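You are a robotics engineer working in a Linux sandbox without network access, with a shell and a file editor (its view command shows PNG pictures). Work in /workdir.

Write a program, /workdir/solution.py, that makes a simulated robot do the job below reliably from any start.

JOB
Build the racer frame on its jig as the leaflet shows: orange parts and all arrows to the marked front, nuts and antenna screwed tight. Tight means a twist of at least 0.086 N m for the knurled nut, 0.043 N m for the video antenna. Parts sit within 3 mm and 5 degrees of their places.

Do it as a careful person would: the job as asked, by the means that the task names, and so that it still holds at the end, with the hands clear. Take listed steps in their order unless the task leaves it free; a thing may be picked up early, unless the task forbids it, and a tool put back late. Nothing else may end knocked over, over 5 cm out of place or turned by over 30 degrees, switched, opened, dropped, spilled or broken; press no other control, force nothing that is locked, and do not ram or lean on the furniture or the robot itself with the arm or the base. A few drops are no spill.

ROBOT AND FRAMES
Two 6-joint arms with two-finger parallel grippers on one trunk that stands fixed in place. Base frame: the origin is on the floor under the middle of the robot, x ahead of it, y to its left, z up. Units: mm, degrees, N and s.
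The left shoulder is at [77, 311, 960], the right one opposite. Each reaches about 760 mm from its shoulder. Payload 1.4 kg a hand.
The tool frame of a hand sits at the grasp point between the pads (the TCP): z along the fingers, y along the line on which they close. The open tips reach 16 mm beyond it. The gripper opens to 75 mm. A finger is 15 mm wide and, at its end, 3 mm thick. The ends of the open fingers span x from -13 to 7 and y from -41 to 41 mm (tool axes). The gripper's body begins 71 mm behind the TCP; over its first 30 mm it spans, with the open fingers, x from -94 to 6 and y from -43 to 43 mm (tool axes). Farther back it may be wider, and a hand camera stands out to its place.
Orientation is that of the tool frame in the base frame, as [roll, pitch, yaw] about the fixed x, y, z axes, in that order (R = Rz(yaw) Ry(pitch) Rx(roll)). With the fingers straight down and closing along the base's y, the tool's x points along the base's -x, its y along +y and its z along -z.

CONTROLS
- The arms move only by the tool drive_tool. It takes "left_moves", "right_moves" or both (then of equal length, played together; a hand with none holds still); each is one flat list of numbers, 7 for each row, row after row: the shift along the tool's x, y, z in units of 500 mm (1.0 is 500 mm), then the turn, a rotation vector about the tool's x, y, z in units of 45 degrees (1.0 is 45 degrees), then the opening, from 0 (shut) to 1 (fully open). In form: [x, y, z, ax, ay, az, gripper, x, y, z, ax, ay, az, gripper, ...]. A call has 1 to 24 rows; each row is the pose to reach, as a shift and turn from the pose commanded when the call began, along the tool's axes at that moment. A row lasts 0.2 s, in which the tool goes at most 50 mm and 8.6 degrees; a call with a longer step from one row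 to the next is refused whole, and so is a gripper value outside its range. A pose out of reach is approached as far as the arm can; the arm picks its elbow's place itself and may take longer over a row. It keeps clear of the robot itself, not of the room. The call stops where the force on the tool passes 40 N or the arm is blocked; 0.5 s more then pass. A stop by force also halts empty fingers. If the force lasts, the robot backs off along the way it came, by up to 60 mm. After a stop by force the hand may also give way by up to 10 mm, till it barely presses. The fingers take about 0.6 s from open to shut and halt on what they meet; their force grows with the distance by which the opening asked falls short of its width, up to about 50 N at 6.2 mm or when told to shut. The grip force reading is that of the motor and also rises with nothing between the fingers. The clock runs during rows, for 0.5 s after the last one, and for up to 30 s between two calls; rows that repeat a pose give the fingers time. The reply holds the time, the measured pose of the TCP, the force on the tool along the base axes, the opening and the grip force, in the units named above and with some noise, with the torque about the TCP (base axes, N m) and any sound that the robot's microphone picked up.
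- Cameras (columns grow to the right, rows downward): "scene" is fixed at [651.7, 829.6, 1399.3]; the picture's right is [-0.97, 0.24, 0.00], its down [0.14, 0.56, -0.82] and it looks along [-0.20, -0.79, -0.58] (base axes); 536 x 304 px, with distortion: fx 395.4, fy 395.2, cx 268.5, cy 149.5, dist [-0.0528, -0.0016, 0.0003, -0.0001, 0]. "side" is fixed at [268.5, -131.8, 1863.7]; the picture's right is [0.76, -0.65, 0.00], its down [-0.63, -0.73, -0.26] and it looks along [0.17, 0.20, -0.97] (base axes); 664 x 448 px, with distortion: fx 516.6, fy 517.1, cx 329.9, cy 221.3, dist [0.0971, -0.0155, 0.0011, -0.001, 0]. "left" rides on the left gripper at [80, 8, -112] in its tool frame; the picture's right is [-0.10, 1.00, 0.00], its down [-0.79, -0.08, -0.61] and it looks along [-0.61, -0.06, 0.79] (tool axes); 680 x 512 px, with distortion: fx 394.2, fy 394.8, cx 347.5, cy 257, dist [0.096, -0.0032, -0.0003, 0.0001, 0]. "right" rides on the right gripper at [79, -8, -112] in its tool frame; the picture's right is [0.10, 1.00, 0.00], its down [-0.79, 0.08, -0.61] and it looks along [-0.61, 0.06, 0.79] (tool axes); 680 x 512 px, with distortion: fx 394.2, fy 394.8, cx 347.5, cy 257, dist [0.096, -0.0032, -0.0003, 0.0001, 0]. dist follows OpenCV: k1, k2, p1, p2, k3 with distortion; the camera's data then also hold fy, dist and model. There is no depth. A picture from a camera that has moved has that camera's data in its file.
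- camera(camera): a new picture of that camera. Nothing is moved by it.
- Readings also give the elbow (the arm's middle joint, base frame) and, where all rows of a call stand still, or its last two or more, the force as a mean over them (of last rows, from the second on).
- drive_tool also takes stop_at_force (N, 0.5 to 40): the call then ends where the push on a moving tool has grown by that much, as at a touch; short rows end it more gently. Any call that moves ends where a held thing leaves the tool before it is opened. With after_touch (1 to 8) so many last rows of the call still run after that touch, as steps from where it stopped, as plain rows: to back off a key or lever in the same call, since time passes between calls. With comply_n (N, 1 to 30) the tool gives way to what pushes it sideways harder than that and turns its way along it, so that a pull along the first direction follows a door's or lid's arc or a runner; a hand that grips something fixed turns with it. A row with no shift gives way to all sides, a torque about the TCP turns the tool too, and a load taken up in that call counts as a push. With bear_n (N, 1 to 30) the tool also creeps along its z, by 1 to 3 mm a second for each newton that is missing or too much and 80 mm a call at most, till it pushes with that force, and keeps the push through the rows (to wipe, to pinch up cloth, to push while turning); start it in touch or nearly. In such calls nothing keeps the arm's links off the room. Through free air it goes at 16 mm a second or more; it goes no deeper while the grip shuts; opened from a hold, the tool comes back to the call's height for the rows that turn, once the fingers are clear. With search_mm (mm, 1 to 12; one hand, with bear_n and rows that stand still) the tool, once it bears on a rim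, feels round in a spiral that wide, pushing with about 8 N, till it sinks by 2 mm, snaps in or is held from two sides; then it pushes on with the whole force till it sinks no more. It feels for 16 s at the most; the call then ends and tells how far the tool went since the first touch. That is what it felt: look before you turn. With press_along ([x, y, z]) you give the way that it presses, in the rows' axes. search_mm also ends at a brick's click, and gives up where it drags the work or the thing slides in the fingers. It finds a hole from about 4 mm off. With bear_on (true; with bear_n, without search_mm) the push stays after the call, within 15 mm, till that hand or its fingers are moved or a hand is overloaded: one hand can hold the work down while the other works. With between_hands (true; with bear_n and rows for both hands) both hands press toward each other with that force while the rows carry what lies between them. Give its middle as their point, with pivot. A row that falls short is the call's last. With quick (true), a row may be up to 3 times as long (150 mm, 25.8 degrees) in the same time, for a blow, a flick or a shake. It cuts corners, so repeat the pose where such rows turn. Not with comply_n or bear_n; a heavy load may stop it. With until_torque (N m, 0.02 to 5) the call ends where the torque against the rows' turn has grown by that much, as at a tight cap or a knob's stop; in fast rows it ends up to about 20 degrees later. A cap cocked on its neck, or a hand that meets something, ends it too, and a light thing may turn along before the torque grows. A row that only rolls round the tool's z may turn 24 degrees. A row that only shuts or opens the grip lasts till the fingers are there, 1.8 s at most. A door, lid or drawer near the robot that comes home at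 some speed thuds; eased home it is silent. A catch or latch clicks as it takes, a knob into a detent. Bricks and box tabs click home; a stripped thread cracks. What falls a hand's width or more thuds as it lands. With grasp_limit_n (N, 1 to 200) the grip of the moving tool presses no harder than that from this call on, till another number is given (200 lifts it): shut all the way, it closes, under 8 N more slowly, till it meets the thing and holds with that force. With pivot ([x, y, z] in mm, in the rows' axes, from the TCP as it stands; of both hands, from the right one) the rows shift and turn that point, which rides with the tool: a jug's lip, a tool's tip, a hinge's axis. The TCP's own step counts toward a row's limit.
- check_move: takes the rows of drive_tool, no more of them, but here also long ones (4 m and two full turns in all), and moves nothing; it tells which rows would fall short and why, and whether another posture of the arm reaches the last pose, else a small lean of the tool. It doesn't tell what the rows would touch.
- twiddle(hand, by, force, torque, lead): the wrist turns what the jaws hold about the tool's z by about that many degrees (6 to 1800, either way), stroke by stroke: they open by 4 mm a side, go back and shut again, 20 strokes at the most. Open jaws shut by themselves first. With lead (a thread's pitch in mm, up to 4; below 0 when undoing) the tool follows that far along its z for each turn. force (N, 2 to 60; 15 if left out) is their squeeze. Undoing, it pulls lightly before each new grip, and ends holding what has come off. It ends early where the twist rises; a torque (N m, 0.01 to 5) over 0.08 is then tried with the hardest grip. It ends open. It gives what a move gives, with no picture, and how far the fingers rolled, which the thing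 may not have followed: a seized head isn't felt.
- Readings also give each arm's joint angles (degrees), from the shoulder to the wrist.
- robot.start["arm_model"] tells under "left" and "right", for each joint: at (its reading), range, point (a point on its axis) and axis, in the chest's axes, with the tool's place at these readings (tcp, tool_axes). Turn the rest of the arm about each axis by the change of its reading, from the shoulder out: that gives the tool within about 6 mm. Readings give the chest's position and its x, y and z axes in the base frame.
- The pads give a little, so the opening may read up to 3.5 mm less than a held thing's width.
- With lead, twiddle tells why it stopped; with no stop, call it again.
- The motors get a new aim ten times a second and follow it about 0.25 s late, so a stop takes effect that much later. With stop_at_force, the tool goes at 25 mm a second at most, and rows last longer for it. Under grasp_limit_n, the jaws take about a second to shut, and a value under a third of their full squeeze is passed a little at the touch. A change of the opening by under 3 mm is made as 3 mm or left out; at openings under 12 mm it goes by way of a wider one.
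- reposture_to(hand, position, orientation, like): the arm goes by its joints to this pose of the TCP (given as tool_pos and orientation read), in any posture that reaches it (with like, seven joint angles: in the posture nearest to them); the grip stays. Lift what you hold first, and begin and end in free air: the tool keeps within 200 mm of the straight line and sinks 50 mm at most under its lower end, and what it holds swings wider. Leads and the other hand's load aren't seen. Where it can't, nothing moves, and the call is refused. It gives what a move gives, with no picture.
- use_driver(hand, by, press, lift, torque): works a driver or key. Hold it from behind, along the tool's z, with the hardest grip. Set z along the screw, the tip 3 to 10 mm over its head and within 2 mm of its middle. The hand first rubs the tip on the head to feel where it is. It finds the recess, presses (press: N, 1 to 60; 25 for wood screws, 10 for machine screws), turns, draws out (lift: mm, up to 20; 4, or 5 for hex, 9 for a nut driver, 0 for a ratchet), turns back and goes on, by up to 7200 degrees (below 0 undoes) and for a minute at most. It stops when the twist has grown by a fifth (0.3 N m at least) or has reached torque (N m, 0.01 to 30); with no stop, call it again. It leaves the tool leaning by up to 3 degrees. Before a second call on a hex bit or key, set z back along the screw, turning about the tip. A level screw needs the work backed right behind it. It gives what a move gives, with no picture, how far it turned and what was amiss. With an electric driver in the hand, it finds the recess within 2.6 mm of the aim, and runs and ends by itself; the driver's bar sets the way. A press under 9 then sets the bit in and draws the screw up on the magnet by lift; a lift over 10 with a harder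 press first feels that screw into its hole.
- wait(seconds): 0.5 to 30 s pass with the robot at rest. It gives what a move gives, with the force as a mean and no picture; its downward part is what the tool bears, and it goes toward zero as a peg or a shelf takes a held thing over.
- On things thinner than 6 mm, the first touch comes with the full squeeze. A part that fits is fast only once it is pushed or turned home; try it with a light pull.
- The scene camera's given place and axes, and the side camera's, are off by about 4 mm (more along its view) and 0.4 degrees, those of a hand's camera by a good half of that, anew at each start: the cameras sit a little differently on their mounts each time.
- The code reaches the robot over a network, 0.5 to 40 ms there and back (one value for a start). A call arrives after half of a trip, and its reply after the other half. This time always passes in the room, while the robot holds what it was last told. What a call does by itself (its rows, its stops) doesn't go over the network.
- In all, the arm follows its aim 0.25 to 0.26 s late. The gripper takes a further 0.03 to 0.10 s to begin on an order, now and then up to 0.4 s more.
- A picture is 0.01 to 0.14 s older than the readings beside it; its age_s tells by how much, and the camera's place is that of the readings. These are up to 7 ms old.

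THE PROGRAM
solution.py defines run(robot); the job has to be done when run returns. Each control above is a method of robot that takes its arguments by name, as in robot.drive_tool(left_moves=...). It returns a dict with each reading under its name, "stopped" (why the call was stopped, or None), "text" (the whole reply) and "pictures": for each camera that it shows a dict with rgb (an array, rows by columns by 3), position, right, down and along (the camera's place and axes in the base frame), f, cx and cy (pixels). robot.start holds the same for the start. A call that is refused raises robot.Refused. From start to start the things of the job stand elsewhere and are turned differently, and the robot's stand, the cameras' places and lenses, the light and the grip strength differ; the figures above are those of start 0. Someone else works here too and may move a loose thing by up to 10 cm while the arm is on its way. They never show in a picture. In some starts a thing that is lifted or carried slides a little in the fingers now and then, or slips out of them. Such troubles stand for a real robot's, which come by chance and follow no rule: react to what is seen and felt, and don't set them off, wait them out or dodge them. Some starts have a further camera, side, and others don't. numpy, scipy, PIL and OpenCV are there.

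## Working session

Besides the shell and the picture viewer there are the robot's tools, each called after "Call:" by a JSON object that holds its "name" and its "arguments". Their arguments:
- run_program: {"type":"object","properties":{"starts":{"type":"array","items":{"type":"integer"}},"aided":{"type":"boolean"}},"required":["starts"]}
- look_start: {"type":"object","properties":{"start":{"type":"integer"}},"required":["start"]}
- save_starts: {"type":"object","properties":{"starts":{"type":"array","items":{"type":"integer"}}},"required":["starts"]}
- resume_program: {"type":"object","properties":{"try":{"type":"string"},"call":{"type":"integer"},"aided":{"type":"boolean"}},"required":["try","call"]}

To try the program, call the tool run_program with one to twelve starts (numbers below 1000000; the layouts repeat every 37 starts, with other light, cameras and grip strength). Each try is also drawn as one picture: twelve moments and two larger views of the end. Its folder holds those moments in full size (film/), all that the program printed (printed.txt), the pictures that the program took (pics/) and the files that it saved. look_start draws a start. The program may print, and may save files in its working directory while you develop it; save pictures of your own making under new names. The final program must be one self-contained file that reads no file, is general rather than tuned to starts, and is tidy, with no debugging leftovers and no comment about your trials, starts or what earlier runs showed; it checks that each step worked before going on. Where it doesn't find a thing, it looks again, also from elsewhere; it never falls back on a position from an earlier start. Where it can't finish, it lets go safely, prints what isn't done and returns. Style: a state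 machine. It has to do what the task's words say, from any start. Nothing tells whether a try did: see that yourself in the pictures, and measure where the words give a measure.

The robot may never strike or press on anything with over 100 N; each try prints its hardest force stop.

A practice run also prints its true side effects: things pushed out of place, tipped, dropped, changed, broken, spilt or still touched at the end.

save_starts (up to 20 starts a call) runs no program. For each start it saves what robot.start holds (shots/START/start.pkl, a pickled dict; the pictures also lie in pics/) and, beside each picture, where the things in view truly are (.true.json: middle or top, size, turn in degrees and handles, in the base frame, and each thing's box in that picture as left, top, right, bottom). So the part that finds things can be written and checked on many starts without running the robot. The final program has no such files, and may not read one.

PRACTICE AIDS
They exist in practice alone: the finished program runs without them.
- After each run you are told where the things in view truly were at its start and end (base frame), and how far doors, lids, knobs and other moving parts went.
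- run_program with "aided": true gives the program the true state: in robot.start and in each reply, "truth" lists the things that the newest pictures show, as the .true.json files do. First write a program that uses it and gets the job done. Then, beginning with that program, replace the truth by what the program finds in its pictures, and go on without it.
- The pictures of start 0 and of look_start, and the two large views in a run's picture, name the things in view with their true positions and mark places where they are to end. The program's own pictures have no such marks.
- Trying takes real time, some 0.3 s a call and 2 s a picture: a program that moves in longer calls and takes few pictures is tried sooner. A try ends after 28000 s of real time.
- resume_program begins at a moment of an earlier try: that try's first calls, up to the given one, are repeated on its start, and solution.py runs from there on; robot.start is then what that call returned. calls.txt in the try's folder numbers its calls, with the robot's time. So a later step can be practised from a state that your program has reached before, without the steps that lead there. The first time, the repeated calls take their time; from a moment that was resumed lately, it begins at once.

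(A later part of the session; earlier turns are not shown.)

```bash
cd /workdir; cat src/50_kinds.py src/40_arm.py
```

```text
# ---------------------------------------------------------------- what can be done with each kind

Thread = collections.namedtuple("Thread", "length depth spin squeeze torque")


class Kind:
    """A kind of part: how it looks, how it can lie and how it can be held.

    rests lists the directions (own frame) that may point down, the usual ones first.
    A contact is (middle, directions of the approach about z, width, depths of the tips, cost),
    and may add the fingers' leans and a roll about x for a part on its side.
    holes lists (x, y, z of the hole's lower end). twin is the turn about z that changes nothing.
    A thread has its length, the tips' depth while turning, the squeeze that spins it, and the
    squeeze and torque that tighten it.
    """

    def __init__(self, name, shape, colour, patch, rests, contacts, holes, usual=1, twin=360, thread=None):
        self.name, self.shape, self.colour, self.patch = name, shape, colour, patch
        self.twin, self.usual, self.thread, self.rival = twin, usual, thread, None
        self.holes = np.array(holes, float)
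        self.cloud = shape.cloud()
        self.middle = (self.cloud.min(0) + self.cloud.max(0)) / 2
        self.radius = np.linalg.norm(self.cloud - self.middle, axis=1).max()
        self.anchor = shape.spots[shape.spots[:, 6] == colour, :3].mean(0)
        self.rests = [self.resting(unit(down)) for down in rests]
        self.twins = np.array([turn(z=yaw) for yaw in range(0, 360, twin or 15)])
        rows = [row for contact in contacts for row in self.holds(*contact)]
        self.grasps, self.widths, self.touches, self.costs = (np.array(column) for column in zip(*rows))

    def resting(self, down):
        axis = np.cross(down, -UP)
        axis = unit(axis) if norm(axis) > 1e-6 else np.array([1.0, 0, 0])
        T = pose(R=rotation(axis * math.acos(-down[2])))
        return shift(z=-apply(T, self.cloud)[:, 2].min()) @ T

    def holds(self, middle, yaws, width, depths, cost, tilts=range(-30, 61, 6), roll=0):
        for yaw, tilt, (rank, depth) in itertools.product(yaws, tilts, enumerate(depths)):
            slope = np.clip(tilt, 0, 90) * DEG
            d = depth / (math.cos(slope) + math.sin(slope)) if depth < 9 else depth - 2 * math.sin(2 * slope)
            G = pose(middle) @ turn(x=roll) @ hand_pose((0, 0, 0), yaw, tilt) @ shift(min(d, 7) - 6, 0, d - 16)
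            if hand_distance(apply(inv(G), self.cloud), width + 2).min() > -0.2:
                yield G, width, middle, cost + 0.4 * rank


def all_kinds():
    around, steep = range(0, 360, 15), range(-96, 133, 6)
    down = (0, 0, -1)
    outer, inner = [(*(c * OUTER), 0) for c in CORNERS], [(*(c * INNER), 0) for c in CORNERS]
    sleeves = [(0, OUTER, 7), (0, -OUTER, 7)]
    by_sleeve = [contact for y in (OUTER, -OUTER) for contact in (
        ((0, y, 23), around[::2], 10.7, (8,), 3), ((0, y, 19), around[::2], 10.7, (9,), 3, (-108, -90, -72, 72, 90, 108)))]
    waist = [((x, 0, 1), (0,), 42, (5.5, 3.5, 1.3), abs(x) / 10) for x in (0, 4, -4)]
    kinds = {}
    for colour, name in ((ORANGE, "orange"), (BLUE, "blue")):
        kinds[name] = Kind(
            name + " motor arm", motor_shape(colour), colour, 24, [down] + [(-0.09, y, z) for z in (-0.03, 0.5) for y in (1, -1)],
            [((0, 0, 15), around, 27.6, (6.5,), 1.0), ((-40, 0, 2.5), (0, 180), 12.4, (6, 1.3), 0.0),
             ((0, 0, 15), (75, 90, 105, 255, 270, 285), 27.6, (6.5,), 1.5, range(66, 139, 6)),
             ((0, 0, 15), (75, 90, 105, 255, 270, 285), 27.6, (6.5,), 1.5, range(-90, -35, 6))]
            + [((x, 0, width / 2), (0, 180), width, (4,), cost, range(-30, 61, 6), roll)
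               for x, width, cost in ((-42, 7.8, 1.5), (-66, 5, 6)) for roll in (90, -90)],
            [((x - 80) * math.sqrt(2), 0, 0) for x in (OUTER, INNER)])
    kinds["clamp"] = Kind("arm clamp", clamp_shape(), GREY, 30, [down], waist, outer + inner, twin=180)
    kinds["top"] = Kind("top plate", top_shape(), GREY, 30, [down], waist, outer, twin=180)
    for key, name, shape, colour, width in (("speed", "speed controller", speed_shape(), GREEN, 40),
                                            ("flight", "flight controller", flight_shape(), RED, 38)):
        kinds[key] = Kind(name, shape, colour, 18, [down],
                          [((0, 0, 4), range(0, 360, 90), width, (5, 2.8), 0)], inner)
    kinds["cage"] = Kind(
        "camera cage", cage_shape(), ORANGE, 24, [down, (-1, 0, 0), (-0.45, 1, 0), (-0.45, -1, 0), (0, 0, 1)],
        [((x, 0, 22), (0, 180), 28, (10, 6), abs(x + 28) / 10, steep) for x in (-28, -32)] + by_sleeve, sleeves)
    kinds["tail"] = Kind(
        "tail mount", tail_shape(), BLUE, 20, [down, (1, 0, 0), (0.45, 1, 0), (0.45, -1, 0), (0, 0, 1)],
        [((x, 0, 21), (0, 180), 27.6, (10, 6), abs(x - 29) / 10, steep) for x in (29, 34)]
        + [((29, 0, 22), (90, 270), 25.6, (9,), 0.3)] + by_sleeve, sleeves, usual=4)
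    kinds["nut"] = Kind("knurled nut", nut_shape(), PURPLE, 8, [down, (1, 0, 0)],
                        [((0, 0, 6.5), (0,), 15, (4.8, 3.3), 0, steep)], [(0, 0, 0)], twin=0, thread=Thread(4.3, 3.0, 30, 42, 0.12))
    kinds["antenna"] = Kind("video antenna", antenna_shape(), RED, 9, [down, (1, 0, -0.05)],
                            [((0, 0, 45), (0,), 16.6, (6, 4), 0, steep)], [(0, 0, 0)], usual=2, twin=0,
                            thread=Thread(3.5, 5, 22, 26, 0.07))
    for a, b in (("orange", "blue"), ("clamp", "top")):
        kinds[a].rival, kinds[b].rival = kinds[b], kinds[a]
    return kinds


class Thing(Estimate):
    """One part. T is its pose in the world, or in the tool's frame while it is held."""

    def __init__(self, kind):
        self.kind = kind
        self.T = self.last = self.goal = self.holder = self.width = None
        self.near = 1e9

    @property
    def lying(self):
        return self.T is not None and self.holder is None

    @property
    def place(self):
        return self.holder.tool @ self.T if self.holder else self.T

    def set(self, T, cov):
        self.T = T
        self.forget(0.0)
        self.loosen(cov)

    def correct(self, step):
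        if self.T is not None:
            self.T = self.T @ untwist(step)

    def lose(self):
        if self.T is not None:
            self.last = apply(self.place, self.kind.middle)
        if self.holder:
            self.holder.held = None
        self.T = self.holder = self.goal = None
        self.near = 1e9


# ---------------------------------------------------------------- the arms

UPPER, FORE, ELBOW_BEND, WRIST, SHOULDER_OUT = 264.0, 252.2, 13.77 * DEG, 74.0, 20.0
TCP_FROM_WRIST = np.array([44.0, 0.0, 166.3])
DOWN = np.diag([-1.0, 1.0, -1.0])
LOWEST = np.array([-140, -88, 30, -88, -88, -118]) * DEG
HIGHEST = np.array([140, 118, 175, 88, 88, 118]) * DEG
OPEN = 75.0
SLAB_FRONT, SLAB_TOP, SLAB_BOTTOM, PEDESTAL = 100.0, -110.0, -160.0, 45.0
HAND_BALLS = np.array([(-44, 0, -175, 48), (-44, 0, -130, 48), (30, 0, -122, 28), (76, 0, -120, 30)], float)


def hand_pose(point, yaw, tilt):
    """The tool at a point: its fingers lean forward by tilt, and forward is at yaw."""
    return pose(point) @ turn(y=-tilt, z=yaw) @ pose(R=DOWN)


def forward(q):
    """Tool pose in the shoulder's frame, its Jacobian (tool frame) and the joints' loads."""
    swing = turn(z=q[0] / DEG)[:3, :3]
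    out, across = swing[:, 0], swing[:, 1]
    pitch = q[1] + q[2] + q[3] - math.pi
    shoulder = SHOULDER_OUT * out
    elbow = shoulder + UPPER * (math.sin(q[1]) * out + math.cos(q[1]) * UP)
    fore = q[1] + q[2] - ELBOW_BEND
    wrist = elbow + FORE * (math.sin(fore) * out + math.cos(fore) * UP)
    link = swing @ rotation([0, pitch, 0])
    centre = wrist - WRIST * link[:, 2]
    R = link @ rotation([q[4], 0, 0]) @ rotation([0, 0, q[5]]) @ DOWN
    tcp = centre + R @ TCP_FROM_WRIST
    points = np.array([0 * UP, shoulder, elbow, wrist, centre, centre])
    axes = np.array([UP, across, across, across, link[:, 0], -R[:, 2]])
    J = np.vstack([R.T @ np.cross(axes, tcp - points).T, R.T @ axes.T])
    masses = np.array([0, 1.2, 1.0, 0.4, 0.4, 0.7])
    middles = np.array([shoulder, (shoulder + elbow) / 2, (elbow + wrist) / 2, (wrist + centre) / 2,
                        centre, tcp + R @ [-40, 0, -90]])
    levers = np.cumsum((masses[:, None] * middles)[::-1], 0)[::-1] - np.cumsum(masses[::-1])[::-1, None] * points
    return pose(tcp, R), J, (np.cross(levers, -0.00981 * UP) * axes).sum(1)


def backward(T, least_bend=0.0):
    """Joint angles for tool poses in the shoulder's frame, and the degrees left to any limit."""
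    R = T[..., :3, :3] @ DOWN
    centre = T[..., :3, 3] - T[..., :3, :3] @ TCP_FROM_WRIST
    swing = np.arctan2(centre[..., 1], centre[..., 0])
    c, s = np.cos(swing)[..., None], np.sin(swing)[..., None]
    out, across = c * R[..., 0, :] + s * R[..., 1, :], c * R[..., 1, :] - s * R[..., 0, :]
    pitch = np.arctan2(out[..., 2], R[..., 2, 2])
    u = np.hypot(centre[..., 0], centre[..., 1]) + WRIST * np.sin(pitch) - SHOULDER_OUT
    z = centre[..., 2] + WRIST * np.cos(pitch)
    cosine = (u * u + z * z - UPPER ** 2 - FORE ** 2) / (2 * UPPER * FORE)
    bend = np.arccos(np.clip(cosine, -1, math.cos(least_bend)))
    upper = np.arctan2(u, z) - np.arctan2(FORE * np.sin(bend), UPPER + FORE * np.cos(bend))
    elbow = bend + ELBOW_BEND
    q = np.stack([swing, upper, elbow, pitch + math.pi - upper - elbow,
                  -np.arcsin(np.clip(across[..., 2], -1, 1)), np.arctan2(across[..., 0], across[..., 1])], -1)
    room = np.minimum(q - LOWEST, HIGHEST - q).min(-1) / DEG
    return q, room - 100 * np.maximum(cosine - 1, 0)


def body_gap(T):
    """For tool poses in the shoulder's frame, the hand's gap to the slab and the pedestal under the arm."""
    x, y, z = np.moveaxis(T[..., :3, :3] @ HAND_BALLS[:, :3].T + T[..., :3, 3:], -2, 0)
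    slab = np.hypot(np.maximum(x - SLAB_FRONT, 0), np.maximum(np.maximum(z - SLAB_TOP, SLAB_BOTTOM - z), 0))
    return (np.minimum(slab, np.hypot(x, y) - PEDESTAL) - HAND_BALLS[:, 3]).min(-1)


def tool_reading(reply, hand):
    return pose(reply[hand + "_tool_pos"]) @ turn(*reply[hand + "_orientation"])


def between(A, B, mm, degrees):
    """Poses from A (left out) to B, in steps of at most that length and turn."""
    count = max(1, math.ceil(max(norm(B[:3, 3] - A[:3, 3]) / mm, angle_between(A, B) / degrees)))
    return [blend(A, B, (i + 1) / count) for i in range(count)]


def hand_distance(points, opening):
    """Rough signed distance of points (tool frame) from the hand with its camera."""
    x, y, z = points[..., 0], np.abs(points[..., 1]), points[..., 2]

    def box(*sides):
        sides = np.array(sides)
        return np.sqrt((np.maximum(sides, 0) ** 2).sum(0)) + np.minimum(sides.max(0), 0)

    back = np.interp(z, (-71, -55, -40, -20, 0, 16), (-94, -72, -50, -31, -16, -4))
    outer = np.interp(z, (-71, -45, -28, -8, 4, 16), (28, 21.5, 14, 7.2, 4.9, 3)) + opening / 2
    inner = np.interp(z, (-62, -8, 4), (3, 1, 0)) + opening / 2
    finger = box(np.maximum(x - 6.5, 0.78 * (back - x)), np.maximum(inner - y, 0.95 * (y - outer)),
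                 np.maximum(z - 16, -71 - z))
    body = box(np.abs(x + 42) - 53, y - max(46, opening / 2 + 28), np.abs(z + 84) - 22)
    wrist = box(np.abs(x + 50) - 48, y - 48, np.abs(z + 190) - 85)
    camera = box(np.abs(x - 45) - 50, y - 22, np.abs(z + 120) - 20)
    return np.minimum(np.minimum(finger, body), np.minimum(wrist, camera))


def hand_corners(opening):
    """The points of the hand that can come nearest to a flat top (tool frame)."""
    tip, body = opening / 2 + 3, max(46, opening / 2 + 28)
    side = [(6.5, tip, 16), (-4, tip, 16), (-95, body, -62), (11, body, -62), (95, 22, -100), (95, 22, -140)]
    return np.array(side + [(x, -y, z) for x, y, z in side])


class Trouble(Exception):
    """A step that did not work out."""


class Estimate:
    """Something whose errors have their block in the one covariance that all estimates share."""

    SIZE = 6

    def join(self, shared, first):
        self.shared, self.at = shared, slice(first, first + self.SIZE)

    @property
    def cov(self):
        return self.shared[self.at, self.at].copy()

    def loosen(self, cov):
        self.shared[self.at, self.at] += cov

    def forget(self, kept):
        """Keeps only a share of what is known about each error."""
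        self.shared[self.at] *= np.reshape(kept, (-1, 1))
        self.shared[:, self.at] *= kept


class Arm(Estimate):
    """One arm. Its readings are off; the pictures teach by how much.

    The errors are: joint offsets, joint flex under load, the shoulder's pose, the hand's
    pose, and a rest that holds only near the pose of the last picture.
    """

    SIZE = 30
    REST, ASTRAY = spread(0.6, 0.15), spread(6, 1.5)

    def __init__(self, robot, hand, board):
        start = robot.start
        self.robot, self.hand = robot, hand
        points = start["arm_model"][hand]["point"]
        chest = pose(start["chest position"], np.array(start["chest axes"]).T)
        self.shoulder = chest @ shift(points[0][0], points[0][1], points[1][2])
        self.stand = inv(board) @ self.shoulder
        self.rig = self.mount = inv(tool_reading(start, hand)) @ View(start["pictures"][hand]).given
        self.mount_cov = spread(2.8, 0.25)
        self.fingers = [finger_shape(1), finger_shape(-1)]
        self.errors = np.zeros(self.SIZE)
        self.take(start)
        self.aim = self.pictured = self.read
        self.trim = np.zeros(6)
        self.grip = min(1.0, self.opening / OPEN)
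        self.held = self.other = None
        self.stop = ""

    def join(self, shared, first):
        super().join(shared, first)
        self.loosen(block_diag(np.eye(6) * (2.2 * DEG) ** 2, np.eye(6) * (0.5 * DEG) ** 2,
                               carry(spread(8, 0.6), inv(self.stand)), spread(0.4, 0.25), self.REST))

    def correct(self, step):
        self.errors = self.errors + step

    def age(self):
        """Lets the rest fade by the way gone since the last picture."""
        way = norm(self.read[:3, 3] - self.pictured[:3, 3]) + 3 * angle_between(self.read, self.pictured)
        fade = np.r_[np.ones(24), np.full(6, math.exp(-(way + min(4 * way, 6) + 1) / 200))]
        self.errors, self.pictured = self.errors * fade, self.read
        self.forget(fade)
        self.loosen(block_diag(np.zeros((24, 24)), (1 - fade[-1] ** 2) * self.REST))

    def take(self, reply):
        self.read = inv(self.shoulder) @ tool_reading(reply, self.hand)
        self.opening = reply[self.hand + "_gripper_width"]
        self.squeeze = reply[self.hand + "_gripper_force"]  #D
        self.force = np.array(reply[self.hand + "_force"])
        self.torque = np.array(reply[self.hand + "_torque"])

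    def call(self, control, **arguments):
        try:
            reply = getattr(self.robot, control)(**arguments)
        except self.robot.Refused as refusal:
            raise Trouble(f"a move was refused: {refusal}") from refusal
        if self.hand + "_tool_pos" in reply:
            for arm in (self, self.other):
                arm.take(reply)
        return reply

    def _ends(self):
        e = self.errors
        return self.stand @ untwist(e[12:18]), untwist(e[18:24] + e[24:])

    def model(self, read):
        """The true pose for a reading, and how it changes with the errors."""
        q = backward(read)[0]
        load = forward(q + self.errors[:6])[2]
        T, J, _ = forward(q + self.errors[:6] + self.errors[6:12] * load)
        stand, hand = self._ends()
        return stand @ T @ hand, np.hstack([J, J * load, adjoint(inv(T)), np.eye(6), np.eye(6)])

    def true(self, read):
        return self.model(read)[0]

    @property
    def tool(self):
        return self.true(self.read)

    def joints(self, tools):
        """Joint readings for true poses (flex left out), and the degrees left to any limit or the robot's body."""
        stand, hand = self._ends()
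        local = inv(stand) @ tools @ inv(hand)
        q, room = backward(local)
        q = q - self.errors[:6] - self.errors[6:12] * [0, 6, 4, 0.5, 0, 0]
        room = np.where(room < -12, room, np.minimum(q - LOWEST, HIGHEST - q).min(-1) / DEG)
        return q, np.minimum(room, (body_gap(local) - 18) / 2.5)

    def reading(self, tool):
        stand, hand = self._ends()
        q = backward(inv(stand) @ tool @ inv(hand))[0]
        read = forward(q - self.errors[:6] - self.errors[6:12] * forward(q)[2])[0]
        return forward(backward(read, LOWEST[2] - ELBOW_BEND - DEG)[0])[0]

    def balls(self, tools, opening):
        """For each true pose, the balls (middle, radius) that hold the arm; the last four hold the fingers."""
        stand, hand = self._ends()
        q = backward(inv(stand) @ tools @ inv(hand))[0][:, :, None]
        out = np.hstack([np.cos(q[:, 0]), np.sin(q[:, 0]), 0 * q[:, 0]])
        fore = q[:, 1] + q[:, 2] - ELBOW_BEND
        upper, lower = (mm * (np.sin(a) * out + np.cos(a) * UP) for mm, a in ((UPPER, q[:, 1]), (FORE, fore)))
        links = [SHOULDER_OUT * out + u * upper + v * lower
                 for u, v in ((0.5, 0), (0.75, 0), (1, 0), (1, 0.25), (1, 0.5), (1, 0.75), (1, 1))]
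        half = opening / 2
        pairs = [(-68, 14 + half / 2, -84, 38), (-16, 14 + half / 2, -84, 38), (-28, half + 9, -45, 30), (-9, half + 3, -6, 21)]
        own = np.vstack([HAND_BALLS, [(x, side * y, z, r) for x, y, z, r in pairs for side in (1, -1)]])
        middles = np.concatenate([apply(stand, np.stack(links, 1)),
                                  own[:, :3] @ tools[:, :3, :3].transpose(0, 2, 1) + tools[:, None, :3, 3]], 1)
        return np.dstack([middles, middles[..., 0] * 0 + np.r_[[50] * len(links), own[:, 3]]])

    def spacing(self, tools, opening, others=None):
        """For each true pose, the gap to the other arm as it stands, or in some poses."""
        return self.gaps(tools, opening, others)[0].min((1, 2))

    def gaps(self, tools, opening, others=None):
        """The gaps and the ways from each ball of the other arm to each of this one."""
        other = self.other
        theirs = other.balls(other.tool[None] if others is None else others, other.opening + 6).reshape(-1, 4)
        ours = self.balls(np.array(tools), opening)[:, :, None]
        ways = ours[..., :3] - theirs[:, :3]
        return np.linalg.norm(ways, axis=-1) - ours[..., 3] - theirs[:, 3], ways

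    def finger_bodies(self, tool, opening=None):
        half = (opening or self.opening) / 2
        return [(shape, tool @ shift(y=side * half)) for shape, side in zip(self.fingers, (1, -1))]

    def picture(self):
        view = View(self.call("camera", camera=self.hand)["pictures"][self.hand])
        if self.mount_cov is not None:
            self.calibrate(view)
        return view

    def calibrate(self, view):
        """Finds where the camera sits on the hand, from the fingers' edges."""
        jaws = Shape()
        for shape, T in self.finger_bodies(np.eye(4)):
            jaws.add(shape, T)
        guess = Guess(jaws, inv(self.rig), carry(self.mount_cov, self.rig))
        view.sight(guess, [])
        fit = view.locate(guess, [], 2500, 3)
        note('mount', self.hand, fit.share, twist(inv(self.rig) @ inv(fit.T)))  #D
        if fit.share > 0.55:
            self.mount = inv(fit.T)
            self.mount_cov = None if fit.share > 0.75 else self.mount_cov

    def rows(self, aims):
        """The numbers that drive_tool and check_move take for some poses (as read)."""
        steps = [twist(inv(self.aim) @ aim) for aim in aims]
        return {self.hand + "_moves": [float(v) for step in steps for v in (*step[:3] / 500, *step[3:] / DEG / 45, self.grip)]}

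    def drive(self, aims, grip=None, **options):
        """Plays poses (as read) row by row. Tells whether the arm got through unstopped."""
        self.grip = self.grip if grip is None else float(np.clip(grip / OPEN, 0, 1))
        for first in range(0, len(aims), 24):
            part = aims[first:first + 24]
            reply = self.call("drive_tool", **self.rows(part), **options)
            trace(self, part)  #D
            self.aim = part[-1]
            self.stop = reply["stopped"] or ""
            if self.stop or "out of reach" in reply["text"] or norm(self.read[:3, 3] - self.aim[:3, 3]) > 40:
                note('stopped', self.hand, reply["stopped"], twist(inv(self.aim) @ self.read))  #D
                self.aim, self.trim = self.read, np.zeros(6)
                return False
        return True

    def meets_other(self, tools, others=()):
        """Whether the robot would hold back this arm on a way, or then the other on a way of its own."""
        ours = [self.reading(T) for T in thin(np.array(tools), 14)]
        theirs = [self.other.reading(T) for T in others]
        try:
            reply = self.robot.check_move(**self.rows(ours + ours[-1:] * len(theirs)),
                                          **self.other.rows([self.other.aim] * len(ours) + theirs))
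        except self.robot.Refused:
            return True
        return "other arm" in reply["text"]

    def move(self, tools, grip=None, mm=40, degrees=7.5, wait=0, hold=0, **options):
        """Goes through true poses, with the trim that makes up for the joints' drag."""
        aims = [self.aim] * wait
        for tool in tools:
            aim = self.reading(pose(tool[:3, 3] + self.trim[:3], rotation(self.trim[3:]) @ tool[:3, :3]))
            aims += between(aims[-1] if aims else self.aim, aim, mm, degrees)
        return self.drive(aims + aims[-1:] * hold, grip, **options)

    def miss(self, tool):
        """The shift and turn (world axes) that are left to a true pose."""
        now = self.tool
        return np.concatenate([tool[:3, 3] - now[:3, 3], rotvec(tool[:3, :3] @ now[:3, :3].T)])

    def retrim(self, gain=0.7):
        """Takes a share of the hand's present lag behind its aim into the trim."""
        most = np.array([8, 8, 16, 3 * DEG, 3 * DEG, 3 * DEG])
        self.trim = np.clip(self.trim + gain * (self.miss(self.true(self.aim)) - self.trim), -most, most)

    def trim_for_descent(self):
        """Sets the trim for a short way down, on which the joints' drag leaves the hand high and a little far out."""
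        self.retrim(1)
        outward = unit((self.tool[:3, 3] - self.stand[:3, 3]) * [1, 1, 0])
        across = self.trim[:3] * [1, 1, 0] - outward * (self.trim[:3] @ outward)
        self.trim = 0.78 * self.trim + np.r_[0.15 * across - 0.6 * outward - 1.8 * UP, 0, 0, 0]

    def off(self, tool, points):
        """How far the worst of some points of the tool is off sideways, and their mean height."""
        off = apply(self.tool, points) - apply(tool, points)
        note('  off', off.mean(0), -self.miss(tool)[3:] / DEG, 'worst', np.linalg.norm(off[:, :2], axis=1).max(), 'trim', self.trim * [1, 1, 1, 57, 57, 57], 'F', self.force)  #D
        return np.linalg.norm(off[:, :2], axis=1).max(), off[:, 2].mean()

    def settle(self, tool, across=1.0, along=1.0, tries=6, points=np.zeros((1, 3)), grip=None):
        """Nudges the tool till some points of it are that near their places, across and along z."""
        for _ in range(tries):
            if not self.move([tool], grip, mm=6, degrees=2, hold=1):
                raise Trouble("the hand ran into something")
            sideways, height = self.off(tool, points)
            if sideways < across and abs(height) < along:
                return True
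            self.retrim(np.array([0.7, 0.7, 0.7 * (abs(height) > along / 2), 0.6, 0.6, 0.6]))
        return False

    def jaws(self, opening, rows=3, **options):
        self.drive([self.aim] * rows, opening, **options)
```

```bash
cd /workdir; cat src/70_plan.py; cat dev/hook.py dev/note.py
```

```text
# ---------------------------------------------------------------- planning

OUTER_TIP, INNER_TIP, STUD = 62.5, 49.5, np.array([32.93, 0, 38.5])
REGRASP_COST = 5.0
ARMS_APART = 50


def raised(T, mm):
    return shift(z=mm) @ T


def hand_clearance(tool, opening, obstacles, rises=(0,)):
    """The hand's least distance from the obstacles, at each of some heights over a pose."""
    local = apply(inv(tool), obstacles)
    up, out = tool[2, :3], []
    middle = local - up * np.mean(rises)
    reach = np.abs(up) * np.ptp(rises) + 22
    local = local[(np.abs(middle[:, 0]) < 100 + reach[0]) & (np.abs(middle[:, 1]) < 68 + reach[1])
                  & (middle[:, 2] < 16 + reach[2])]
    for rise in rises:
        out.append(hand_distance(local - up * rise, opening).min(initial=22))
    return np.array(out)


def pin_tips(thing, seat):
    """For each hole of a thing the tip of its pin, and how far over its seat it meets that."""
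    holes = apply(seat, thing.kind.holes)
    far = np.abs(holes[:, :2]).max(1)
    tips = np.where(far > 45, 20 + STUD[2], np.where(far > 21, OUTER_TIP, INNER_TIP))
    return np.column_stack([holes[:, :2], tips]), tips - holes[:, 2]


def entry_height(thing, seat):
    """How far over its seat a thing meets its first and its last pin."""
    heights = pin_tips(thing, seat)[1]
    return heights.max(), heights.min()


class Station:
    """One place where a thing may lie, and what each arm and grasp would cost there."""

    def __init__(self, thing, T, arms, grasps, widths, obstacles, slack, seat=False, extra=0.0):
        self.thing, self.T, self.arms, self.widths, self.seat = thing, T, arms, widths, seat
        self.obstacles, self.extra, self.details = obstacles, extra, {}
        self.poses = T @ thing.kind.twins
        self.tools = tools = self.poses[:, None] @ grasps
        taken = np.arange(len(grasps)) >= len(thing.kind.grasps)
        self.slack = 1.0 * taken + slack
        top = entry_height(thing, T)[0] + 5 if seat else 10
        slant = np.degrees(np.arccos(np.clip(-tools[..., 2, 2], -1, 1)))
        cost = (np.maximum(slant - 15, 0) / 30) ** 2 + 1.5 * np.maximum(tools[..., 2, 0], 0)
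        cost = cost + seat * (0.5 * np.maximum(slant - 44, 0) + 12 * np.maximum(tools[..., 2, 0] - 0.15, 0))
        corners = np.array([hand_corners(w + 8) for w in widths])
        corners = np.einsum("knij,ncj->knci", tools[..., :3, :3], corners) + tools[..., None, :3, 3]
        over = corners[..., 2] - ground(corners, 3)
        tips, rest = over[..., [0, 1, 6, 7]].min(-1), over[..., [2, 3, 4, 5, 8, 9, 10, 11]].min(-1)
        lift = np.clip(np.maximum(0.5 - tips, 8.5 - rest), 0, 9) * taken * (not seat)
        cost = cost + np.where((tips + lift < -0.9) | (rest + lift < 8), np.inf, 1.2 * np.maximum(1.5 - tips - lift, 0) ** 2)
        cost = cost + 6 * np.abs(tools[..., 2, 1]) + 0.5 * lift
        self.cost = np.array([cost] * len(arms))
        self.release = thing.kind.thread.length if thing.kind.thread else 0.0
        for i, arm in enumerate(arms):
            room = np.inf
            for height in (0, top):
                q, left = arm.joints(shift(z=height) @ tools)
                room = np.minimum(room, np.minimum(left, 0.7 * (q[..., 2] / DEG - 35) + taken * 3))
            self.cost[i] += np.where(room < 1.5, np.inf, 4 * np.exp(-np.maximum(room, 0) / 7))
            if seat and thing.kind.thread:
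                self.cost[i] += sum(0.8 * np.roll(room < 1.5, k, 0) for k in range(1, 7))

    def check(self, arm, twin, grasp):
        """Tests one hold for collisions, once. Tells whether that had been done before."""
        if (twin, grasp) in self.details:
            return True
        tool, width = self.tools[twin, grasp], self.widths[grasp]
        slack = self.slack[grasp]
        if self.seat:
            first, last = entry_height(self.thing, self.T)
            rises = self.release + np.r_[0, np.arange(1.5, first + 14, 2.5)]
            gaps = np.minimum(*(hand_clearance(tool, w, self.obstacles, rises) for w in (width, width + 5)))
            gaps = np.minimum.accumulate(gaps[::-1])[::-1] + slack
            costs = np.where((gaps > 0.8) & (rises <= max(self.release, last - 5)), 0.2 * rises + 5 / np.maximum(gaps, 0.1) ** 1.5, np.inf)
            cost, detail = costs.min(), rises[costs.argmin()]
        else:
            around = np.vstack([self.obstacles, apply(self.poses[twin], self.thing.kind.cloud)])
            openings = (width + 13, width + 7)
            gaps = [hand_clearance(tool, w, around, (0, 4, 9, 15, 23, 33)).min() for w in openings]
            gap = min(max(gaps), hand_clearance(tool, width, self.obstacles)[0] + 0.7) + slack
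            cost, detail = 5 / gap ** 1.5 if gap > 0.8 else np.inf, openings[int(np.argmax(gaps))]
        self.details[twin, grasp] = detail
        self.cost[:, twin, grasp] += cost
        return False


class Move:
    """One carry: which arm takes the thing how, and where it brings it."""

    def __init__(self, cost, arm, grasp, source, target):
        self.cost, self.arm, self.grasp = cost, arm, grasp
        self.tool, self.opening = source
        self.station, twin = target
        self.thing = self.station.thing
        self.place, self.detail = self.station.poses[twin], self.station.details[twin, grasp]


def free_places(world, thing, obstacles):
    """Poses on bare parts of the board where a thing could be put down for a new grasp."""
    kind = thing.kind
    taken = [obstacles[obstacles[:, 2] > 0.5, :2], circle(40, 20), circle(75, 40), circle(105, 60) * [1, 0.9]]
    if world.kept_clear is not None:
        taken += [circle(r, 60, world.kept_clear) for r in (15, 30, 45, 60, 75)]
    taken = np.vstack(taken)
    cell, corner = 2.0, np.array([-200.0, -360.0])
    free = on_board(np.stack(np.meshgrid(np.arange(170) * cell + corner[0], np.arange(360) * cell + corner[1],
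                                         indexing="ij"), -1), 4).astype(np.uint8)
    i = ((taken - corner) / cell).round().astype(int)
    i = i[((i >= 0) & (i < free.shape)).all(1)]
    free[i[:, 0], i[:, 1]] = 0
    room = cv2.distanceTransform(cv2.erode(free, np.ones((2, 2), np.uint8)), cv2.DIST_L2, 5) * cell
    grid = np.array(list(itertools.product(range(-160, 101, 10), range(-320, 321, 10))), float)
    now = thing.holder.tool @ thing.T if thing.holder else thing.T
    hubs = np.array([apply(now, kind.middle)[:2], (-120, 135), (0, 135), (-120, -140), (-120, -250), (-140, 0)])
    rests = [rest for i, rest in enumerate(kind.rests) if i == 0 or norm(rest[2, :3] - now[2, :3]) < 0.5
             or i < kind.usual and lean(now) > 45 or not kind.twin and lean(now) > 45]
    for rest in rests:
        for yaw in range(0, max(1, kind.twin) if lean(rest) < 1 else 360, 15):
            lie = turn(z=yaw) @ pose(-apply(rest, kind.middle) * [1, 1, 0]) @ rest
            i = ((grid[:, None] + apply(lie, thin(kind.cloud, 70))[:, :2] - corner) / cell).round().astype(int)
            gaps = room[np.clip(i[..., 0], 0, 169), np.clip(i[..., 1], 0, 359)].min(1)
            value = np.where(gaps < 7, 1e6, 8 * np.maximum(16 - gaps, 0))
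            for k in {int(np.argmin(value + np.linalg.norm(grid - hub, axis=1))) for hub in hubs}:
                if gaps[k] >= 7:
                    yield shift(*grid[k]) @ lie, value[k] / 60 + (kind.colour == RED and not kind.twin and lean(rest) < 1)


def plan(world, thing, seat, shun=(), slack=0.0, without=()):
    """The first carry of the cheapest way to get a thing onto its seat (None: out of the way).

    Grasps like those in shun cost more; slack lets the hand come that much nearer to other things.
    """
    kind = thing.kind
    obstacles = world.obstacles(but=[thing, *without])
    arms, grasps, widths, costs = world.arms, kind.grasps, kind.widths, kind.costs
    if thing.holder:
        grasps, widths, costs = np.concatenate([grasps, [inv(thing.T)]]), np.r_[widths, thing.width], np.r_[costs, 0]

    def station(T, **more):
        return Station(thing, T, arms, grasps, widths, obstacles, slack, **more)

    hold = np.full((2, len(grasps)), np.inf)
    if thing.holder:
        source = None
        hold[arms.index(thing.holder), -1] = 0
    else:
        source = station(thing.T)
        for i, arm in enumerate(arms):
            now = arm.tool
            if norm(now[:3, 3] - apply(thing.T, kind.middle)) < 130:
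                source.cost[i] += 0.42 * np.linalg.norm(source.tools[..., :3, :3] - now[:3, :3], axis=(-1, -2)) - 0.8
            for tool in shun:
                source.cost[i] += 3 * (np.abs(source.tools[..., :3, :3] - tool[:3, :3]).max((-1, -2)) < 0.3)
    goals = [station(seat, seat=True)] if seat is not None else []
    move = cheapest(source, hold, [], goals, costs) if goals else None
    if move is None or move.cost > REGRASP_COST + 4:
        stops = [station(T, extra=extra) for T, extra in free_places(world, thing, obstacles)]
        move = cheapest(source, hold, stops, goals, costs) if goals else cheapest(source, hold, [], stops, costs)
    return move


def cheapest(source, hold, stops, goals, costs):
    """Searches chains of up to four carries; collisions are tested only along the best one."""
    stations = stops + goals
    if not goals:
        return None
    table = np.array([s.cost.min(1) for s in stations])
    extras = np.array([s.extra for s in stations])
    for _ in range(2500):
        holds = [source.cost.min(1) + costs if source else hold]
        reached = []
        for _ in range(4 if stops else 1):
            total = (table + holds[-1]).reshape(len(table), -1)
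            reached.append((total.min(1) + extras, total.argmin(1)))
            if stops:
                again = table[:len(stops)] + (reached[-1][0][:len(stops)] + REGRASP_COST)[:, None, None]
                holds.append(again.min(0) + costs)
                reached[-1] += (again.argmin(0),)
        ends = np.array([r[0][len(stops):] for r in reached])
        depth, goal = np.unravel_index(ends.argmin(), ends.shape)
        if not np.isfinite(ends.min()):
            return None
        at, tested = len(stops) + goal, True
        for layer in range(depth, -1, -1):
            arm, grasp = np.unravel_index(reached[layer][1][at], hold.shape)
            target = stations[at]
            before = reached[layer - 1][2][arm, grasp] if layer else None
            twins = []
            for index, place in ((at, target), (before, stations[before] if layer else source)):
                if place:
                    twins.append(int(place.cost[arm, :, grasp].argmin()))
                    tested &= place.check(arm, twins[-1], grasp)
                    if index is not None:
                        table[index] = place.cost.min(1)
            at = before
        if tested:
            start = (source.tools[twins[1], grasp], source.details[twins[1], grasp]) if source else (None, None)
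            return Move(ends.min(), target.arms[arm], grasp, start, (target, twins[0]))
    return None


def sweeps(arm, axis, grasp, opening, obstacles):
    """The runs of yaws, each clockwise, through which a hand can swing about an upright axis."""
    yaws = np.arange(180, -181, -5)
    tools = np.array([axis @ turn(z=yaw) @ grasp for yaw in yaws])
    q, room = arm.joints(np.array([tools, shift(z=5) @ tools]))
    free = ((room > 2.5) & (q[..., 2] > 37 * DEG)).all(0)
    for i in np.flatnonzero(free):
        free[i] = (hand_clearance(tools[i], opening, obstacles)[0] > 1.2
                   and apply(tools[i], hand_corners(opening))[:, 2].min() > 10)
    return [run for run in np.split(yaws[free], np.flatnonzero(np.diff(yaws[free]) < -5) + 1) if len(run)]


def strain(arm, axis, grasp, yaws):
    """Along a swing about an axis, the degrees summed up of whichever joint has the most to do; big joints count more."""
    q = arm.joints(np.array([axis @ turn(z=yaw) @ grasp for yaw in yaws]))[0]
    steps = np.abs(np.diff(q, axis=0)) / DEG * [2.4, 2.4, 2.4, 2.4, 1.2, 1]
    return np.r_[0, np.cumsum(np.maximum(steps.max(1), np.abs(np.diff(yaws))))]


def orbit(arm, axis, grasp, start, end, pace):
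    """The poses of a swing about an axis, so paced that the soft joints keep up with it."""
    yaws = np.linspace(start, end, 25)
    sums = strain(arm, axis, grasp, yaws)
    return [axis @ turn(z=yaw) @ grasp for yaw in np.interp(eased(sums[-1], pace) * sums[-1], sums, yaws)]


def best_sweep(world, thing, opening):
    """The arm, grasp and yaws that turn a seated thing the fastest with the least lean."""
    kind, options = thing.kind, []
    axis, obstacles = pose((world.frame.T @ thing.goal)[:3, 3]), world.obstacles(but=[thing])
    obstacles = obstacles[np.linalg.norm(obstacles[:, :2] - axis[:2, 3], axis=1) < 260]
    for tilt, arm in itertools.product(range(0, 67, 6), world.arms):
        for grasp, *_ in kind.holds(kind.touches[0], (0,), kind.widths[0], (kind.thread.depth,), 0, (tilt,)):
            for run in sweeps(arm, axis, grasp, opening, obstacles):
                sums = strain(arm, axis, grasp, run)
                options += [((run[a] - run[b]) / (sums[b] - sums[a] + 90) * (1 - tilt / 250), arm, grasp, run[a], run[b])
                            for a, b in itertools.combinations(range(len(run)), 2) if b - a > 5 and sums[b] - sums[a] < 265]
    if not options:
        raise Trouble(f"there is no room to turn the {kind.name}")
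    return max(options, key=lambda option: option[0])[1:]


def within_reach(arm, tool):
    """The pose itself, or the nearest one toward (or away from) the shoulder that the arm reaches."""
    inward = unit((arm.stand[:3, 3] - tool[:3, 3]) * [1, 1, 0])
    ways = np.array([pose(inward * mm) @ tool for mm in sorted(range(-60, 200, 4), key=abs)])
    room = arm.joints(ways)[1]
    return ways[np.argmax(room > 0.5)] if room.max() > 0.5 else None


def eased(length, step):
    """Shares of a way, slow at both ends, none longer than step."""
    count = max(1, math.ceil(1.45 * length / step))
    t = (np.arange(count) + 1) / count
    return 0.2 * t + 0.8 * (1 - np.cos(math.pi * t)) / 2


def straight(A, B, step=20):
    return [blend(A, B, t) for t in eased(max(norm(B[:3, 3] - A[:3, 3]), 4 * angle_between(A, B)), step)]


def swing(arm, A, B):
    """From A to B by the joints, but never lower than along a straight slope."""
    qa, qb = (backward(arm.reading(T))[0] for T in (A, B))
    length = max(norm(B[:3, 3] - A[:3, 3]) * 1.1, 5.6 * angle_between(A, B), 5 * np.abs(qb - qa).max() / DEG)
    path = []
    for t in eased(length, 42):
        T = arm.true(forward(qa + (qb - qa) * t)[0])
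        higher = within_reach(arm, raised(T, max(0, A[2, 3] + (B[2, 3] - A[2, 3]) * t - T[2, 3])))
        path.append(T if higher is None else higher)
    return path[:-1] + [B]


def route(world, arm, goal, shy=True):
    """A way to a pose, as low as keeps the hand and its load clear (if shy, of the other arm too)."""
    start, obstacles = arm.tool, world.obstacles()
    tree = cKDTree(obstacles) if arm.held else None
    opening = max(arm.opening, arm.grip * OPEN)

    def gap(T):
        points = apply(T, hand_corners(opening))
        least = hand_clearance(T, opening, obstacles)[0]
        if arm.held:
            load = apply(T @ arm.held.T, arm.held.kind.cloud[::4])
            points = np.vstack([points, load])
            least = min(least, tree.query(load, distance_upper_bound=22)[0].min())
        return min(least, (points[:, 2] - ground(points, 10)).min())

    best = None
    ends = min(gap(start), gap(goal), 8)
    apart = min(arm.spacing([start, goal], opening).min() - 5, ARMS_APART)
    top = max(start[2, 3], goal[2, 3])
    for height in (None, top, top + 15, top + 30, top + 50, top + 80, top + 120, top + 170):
        a, b = (T if height is None else within_reach(arm, raised(T, height - T[2, 3])) for T in (start, goal))
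        if a is None or b is None:
            continue
        up, over, down = straight(start, a), swing(arm, a, b), straight(b, goal)
        need = 14 if norm(a[:3, 3] - b[:3, 3]) > 25 or angle_between(a, b) > 12 else ends - 1
        dense = [T for A, B in zip([a] + over, over) for T in between(A, B, 16, 7)]
        spare = min(min(gap(T) for T in dense) - need, min(gap(T) for T in up + down) - ends + 2,
                    (arm.spacing(up + dense + down, opening).min() - apart) * shy)
        if best is None or spare > best[0]:
            best = spare, up * (a is not start) + over + down * (b is not goal)
        if spare >= 0:
            break
    note('  route', arm.hand, 'to', goal[:3, 3], 'spare', best[0], 'height', height, 'rows', len(best[1]))  #D
    return best[1]


def viewpoint(arm, target, distance):
    """A reachable pose from which the hand's camera sees a point, clear of the fingers."""
    ray = arm.mount[:3, 3] + distance * arm.mount[:3, :3] @ unit([0, -0.3, 1])
    bearing = math.degrees(math.atan2(*(np.asarray(target)[:2] - arm.stand[:2, 3])[::-1]))
    options = [(abs(tilt - 5) / 20 + abs(yaw) / 60, hand_pose(target, yaw, tilt) @ pose(-ray))
               for tilt in range(-20, 51, 5) for yaw in (0, bearing / 2, bearing)]
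    room = arm.joints(np.array([T for _, T in options]))[1]
    value = np.array([cost for cost, _ in options]) + np.maximum(8 - room, 0)
    return options[value.argmin()][1] if room[value.argmin()] > 0 else None


def lookouts(world, arm, work, points):
    """Poses from which the idle arm's camera sees some points while the other hand works there, best first."""
    worker, target = arm.other, points.mean(0)
    rays = [mm * unit([u, v, 1]) for mm in (190, 240, 300, 370) for u in (-0.42, 0, 0.42) for v in (-0.33, -0.08)]
    turned = np.array([hand_pose(target, yaw, tilt) for yaw in range(-150, 151, 15) for tilt in range(0, 61, 10)])
    tools = np.concatenate([[arm.tool]] + [turned @ pose(-apply(arm.mount, ray)) for ray in rays])
    room = arm.joints(tools)[1]
    tools, room = (a[(room > 1) & (tools[:, 2, 3] > 55) & ((tools @ arm.mount)[:, 2, 3] > 85)] for a in (tools, room))
    cameras = tools @ arm.mount
    sight = target - cameras[:, :3, 3]
    own = unit(target - (work[0] @ worker.mount)[:3, 3])
    apart = arm.spacing(tools, OPEN, np.array(work))
    cost = (np.linalg.norm(sight, axis=1) / 110 + 2.5 * (unit(sight) @ own) ** 2 + 12 * (unit(sight)[:, 2] + 0.55) ** 2
            + 1.5 * np.exp(-room / 6) + np.maximum(75 - apart, 0) / 25
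            + np.minimum(np.linalg.norm(tools[:, :3, 3] - arm.tool[:3, 3], axis=1), 100) / 200)
    balls, obstacles = worker.balls(work[0][None], worker.opening)[0, :-4], world.obstacles()
    options = []
    for i in np.flatnonzero(apart > ARMS_APART)[np.argsort(cost[apart > ARMS_APART])][:150]:
        if len(options) > 8 and cost[i] > min(options)[0] + 0.5:
            break
        T = inv(cameras[i])
        seen = apply(T, points)
        fingers = worker.finger_bodies(T @ work[0]) + arm.finger_bodies(inv(arm.mount), OPEN)
        lost = (hidden(seen, fingers, 1) | behind_balls(seen, np.column_stack([apply(T, balls[:, :3]), balls[:, 3]]))
                | (np.abs(seen[:, :2]) > seen[:, 2:] * [0.75, 0.55]).any(1))
        if hand_clearance(tools[i], OPEN, obstacles)[0] > 20:
            options.append((cost[i] + 5 * lost.mean(), i))
    i = min(options)[1] if options else 0  #D
    note('  lookout', arm.hand, tdesc(tools[i]), 'sight', sight[i], 'cos', float(unit(sight[i]) @ own), 'cost', min(options, default=[0])[0], cost[i], 'apart', apart[i], len(options))  #D
    return [tools[i] for _, i in sorted(options)]
import pickle,os,time,json,traceback
class Spy:
    def __init__(s,robot): s.r=robot;s.start=robot.start;s.Refused=robot.Refused;s.truth=None;s.all={}
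    def __getattr__(s,name):
        f=getattr(s.r,name)
        def call(**k):
            r=f(**k);NOTE['calls']+=1;NOTE['t']=r.get('t',NOTE['t'])
            if r.get('truth') and name=='camera': 
                s.truth=r['truth']
                for t in s.truth:
                    s.all={k:v for k,v in s.all.items() if not(v['name']==t['name'] and (t['name'][:3] not in('ora','blu','knu') or norm(np.array(v['centre'])-t['centre'])<12))};s.all[t['name'],tuple(t['centre'])]=t
            if name!='camera':
                extra=[l for l in r.get('text','').split('\n') if l and not l.startswith(('left_','right_','chest','t:','left joints allow','right joints allow','every row is','truth'))]
                if extra: note('  REPLY',name,' | '.join(extra)[:330])
            if name=='camera' and CFG.get('raw',1): RAW[k['camera']]=r['pictures'][k['camera']]
            return r
        return call
RAW={}
CFG=json.load(open('/workdir/dev/cfg.json'))
class P(pickle.Pickler):
    def persistent_id(s,o):
        if isinstance(o,Spy) or type(o).__name__=='NoRobot': return ('robot',)
        if isinstance(o,type) and globals().get(o.__name__) is o: return ('cls',o.__name__)
        if isinstance(o,Kind) and o.name!='bottom plate': return ('kind',o.name)
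        if isinstance(o,Station): return ('none',)
class U(pickle.Unpickler):
    def persistent_load(s,p):
        if p[0]=='robot': return s.robot
        if p[0]=='cls': return globals()[p[1]]
        if p[0]=='none': return None
        return [k for k in s.kinds.values() if k.name==p[1]][0]
def load_state(path,robot):
    u=U(open(path,'rb'));u.robot=robot;u.kinds=all_kinds();return u.load()
def checkpoint(builder,state):
    note('STATE',state.__name__,'wall',round(time.time()-T0),'cpu',round(time.process_time()))
    if state.__name__ in CFG.get('keep',('choose','screw')): P(open(f"ck{NOTE['calls']:04d}.pkl",'wb')).dump((builder,state.__name__,FILM['n']))
    if NOTE['calls']>CFG.get('max_calls',1e9) or len(STEPS)-len(builder.steps)>=CFG.get('max_steps',99) or os.path.exists('stop') or os.path.exists('/workdir/stop') or time.time()-T0>CFG.get('max_wall',1e9): raise KeyboardInterrupt
_look=World.look
def look(self,*arms,wanted=None):
    if CFG.get('raw',1):
        import io;b=io.BytesIO();P(b).dump((self,arms,wanted))
    n=FILM['n'];RAW.clear();out=_look(self,*arms,wanted=wanted)
    if CFG.get('raw',1):
        import zlib
        pics={k:{**p,'rgb':cv2.imencode('.png',p['rgb'])[1]} for k,p in RAW.items()}
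        pickle.dump((zlib.compress(b.getvalue(),1),pics,self.robot.truth),open(f'l{n:03d}.pkl','wb'))
    return out
World.look=look
Builder.defaults=dict(lookups=[],shun=[],effort=0,blocks=0,misfit=False)
def run(robot):
    global T0;T0=time.time()
    spy=Spy(robot);NOTE['file']=open('log.txt','w');FILM['dir']='.'
    try:
        if robot.start.get('t',0)>0:
            path=CFG['resume'];builder,name,FILM['n']=load_state(path,spy);NOTE['calls']=int(path[-8:-4]);state=getattr(builder,name);builder.__dict__.update({**Builder.defaults,**builder.__dict__})
        else: builder=Builder(spy);state=builder.survey
        if 'prepare' in globals(): state=prepare(builder,state) or state
        builder.run(state)
    except KeyboardInterrupt: print('halted')
    except Exception: note(traceback.format_exc());print(traceback.format_exc()[-600:])
    note('END');print('steps left',len(builder.steps))
def trace(arm,aims):
    with open('trace.txt','a') as f: f.write(json.dumps([NOTE['calls'],arm.hand,[backward(a)[0].round(6).tolist() for a in [arm.aim]+list(aims)],backward(arm.read)[0].round(6).tolist(),arm.force.tolist(),arm.torque.tolist(),NOTE['t'],arm.held is not None])+'\n')
TK={'orange motor arm':((-44,0,20),0),'blue motor arm':((-44,0,20),0),'arm clamp':((0,0,1),90),'top plate':((0,0,2),90),'speed controller':((0,0,4),90),'flight controller':((0,0,4),90),'knurled nut':((0,0,5),0),'camera cage':((-19.7,0,15.3),90),'tail mount':((18.2,0,19.4),90),'video antenna':((0,0,27),90),'bottom plate':((0,0,40),90)}
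def truth_report(world,truth,org):
    out=[]
    for th in world.lying():
        c,yaw=TK[th.kind.name];p=apply(th.T,c);ts=[t for t in truth or [] if t['name']==th.kind.name]
        if ts:
            t=min(ts,key=lambda t:norm(np.array(t['centre'])-org-p));d=p-(np.array(t['centre'])-org)
            out.append(f"{th.kind.name[:6]} {d[0]:.1f},{d[1]:.1f},{d[2]:.1f}"+(f",{wrap((heading(th.T)-t['yaw']-yaw)*360/th.kind.twin)*th.kind.twin/360:.0f}d" if th.kind.twin else '')+(f" tilt{t['tilt']}/{lean(th.T):.0f}" if t['tilt'] or lean(th.T)>2 else ''))
    return '; '.join(out)
_choose=Builder.choose
def choose(self):
    st=int(os.getcwd().split('start')[1])%37
    org=np.array(json.load(open('/workdir/dev/origins.json'))[st])
    if self.world.robot.truth: note('TRUTH',truth_report(self.world,list(self.world.robot.all.values()),org),'| missing',[t.kind.name for t in self.world.missing()])
    if CFG.get('survey_only'): raise KeyboardInterrupt
    return _choose(self)
Builder.choose=choose


np.set_printoptions(precision=2,suppress=True,linewidth=200)
NOTE={'file':None,'t':0,'calls':0}
def note(*a):
    s=' '.join(f'{x:.2f}' if isinstance(x,float) else str(x) for x in a)
    if NOTE['file']: NOTE['file'].write(f"[{NOTE['calls']} {NOTE['t']:.0f}] {s}\n");NOTE['file'].flush()
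    elif NOTE.get('print',1): print(s)
FILM={'n':0,'dir':None}
def film(view,guesses,arm,world):
    if not FILM['dir']: return
    im=cv2.resize(view.rgb[...,::-1],None,fx=1.5,fy=1.5,interpolation=cv2.INTER_CUBIC)
    for g in guesses:
        col=(255,255,0) if g.share>.55 else (0,255,255) if g.share>.36 else (255,0,255)
        for u,w in ((view.project(apply(g.T,g.edges[:,:3]))+.5)*1.5).astype(int):
            if 0<=u<im.shape[1] and 0<=w<im.shape[0]: im[w,u]=col
    im=np.ascontiguousarray(im[::-1,::-1]);cv2.putText(im,f"{FILM['n']} call {NOTE['calls']} {arm.hand}",(3,16),0,.55,(0,255,255))
    cv2.imwrite(f"{FILM['dir']}/f{FILM['n']:03d}.jpg",im,[1,92]);note('  film',FILM['n']);FILM['n']+=1
def checkpoint(builder,state): pass
def tdesc(T):
    y=T[:3,1];yaw=np.degrees(np.arctan2(-y[0],y[1]));f=np.array([np.cos(yaw*DEG),np.sin(yaw*DEG),0]);return f'y{yaw:.0f}t{np.degrees(np.arctan2(T[:3,2]@f,-T[2,2])):.0f}'
def tell_plan(b):
    m,th=b.move,b.move.thing;G=inv(th.T) if th.holder else th.kind.grasps[m.grasp]
    note('PLAN',th.kind.name,f"cost {m.cost:.1f} {m.arm.hand} G{G[:3,3].round(1)} "+(tdesc(m.tool)+f' open {m.opening}' if m.tool is not None else 'held')+f" > {tdesc(m.place@G)} "+(f"seat rel {m.detail}" if m.station.seat else f"@{m.place[0,3]:.0f},{m.place[1,3]:.0f}"))
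def trace(arm,aims): pass
def true_turn(thing,world):
    tr=getattr(world.robot,'truth',None) or [];b=[t for t in tr if t['name']=='top plate']
    if not b: return ''
    ts=[t for t in tr if t['name']==thing.kind.name and norm((np.array(t['centre'])-b[0]['centre']-thing.goal[:3,3])[:2])<12]
    return ' '.join(f"TRUE z{t['centre'][2]:.0f} y{t['yaw']:.0f} t{t['tilt']}" for t in ts)+' arms '+' '.join(f"{wrap(4*t['yaw']-180)/4:.0f}" for t in tr if 'motor' in t['name'])
```

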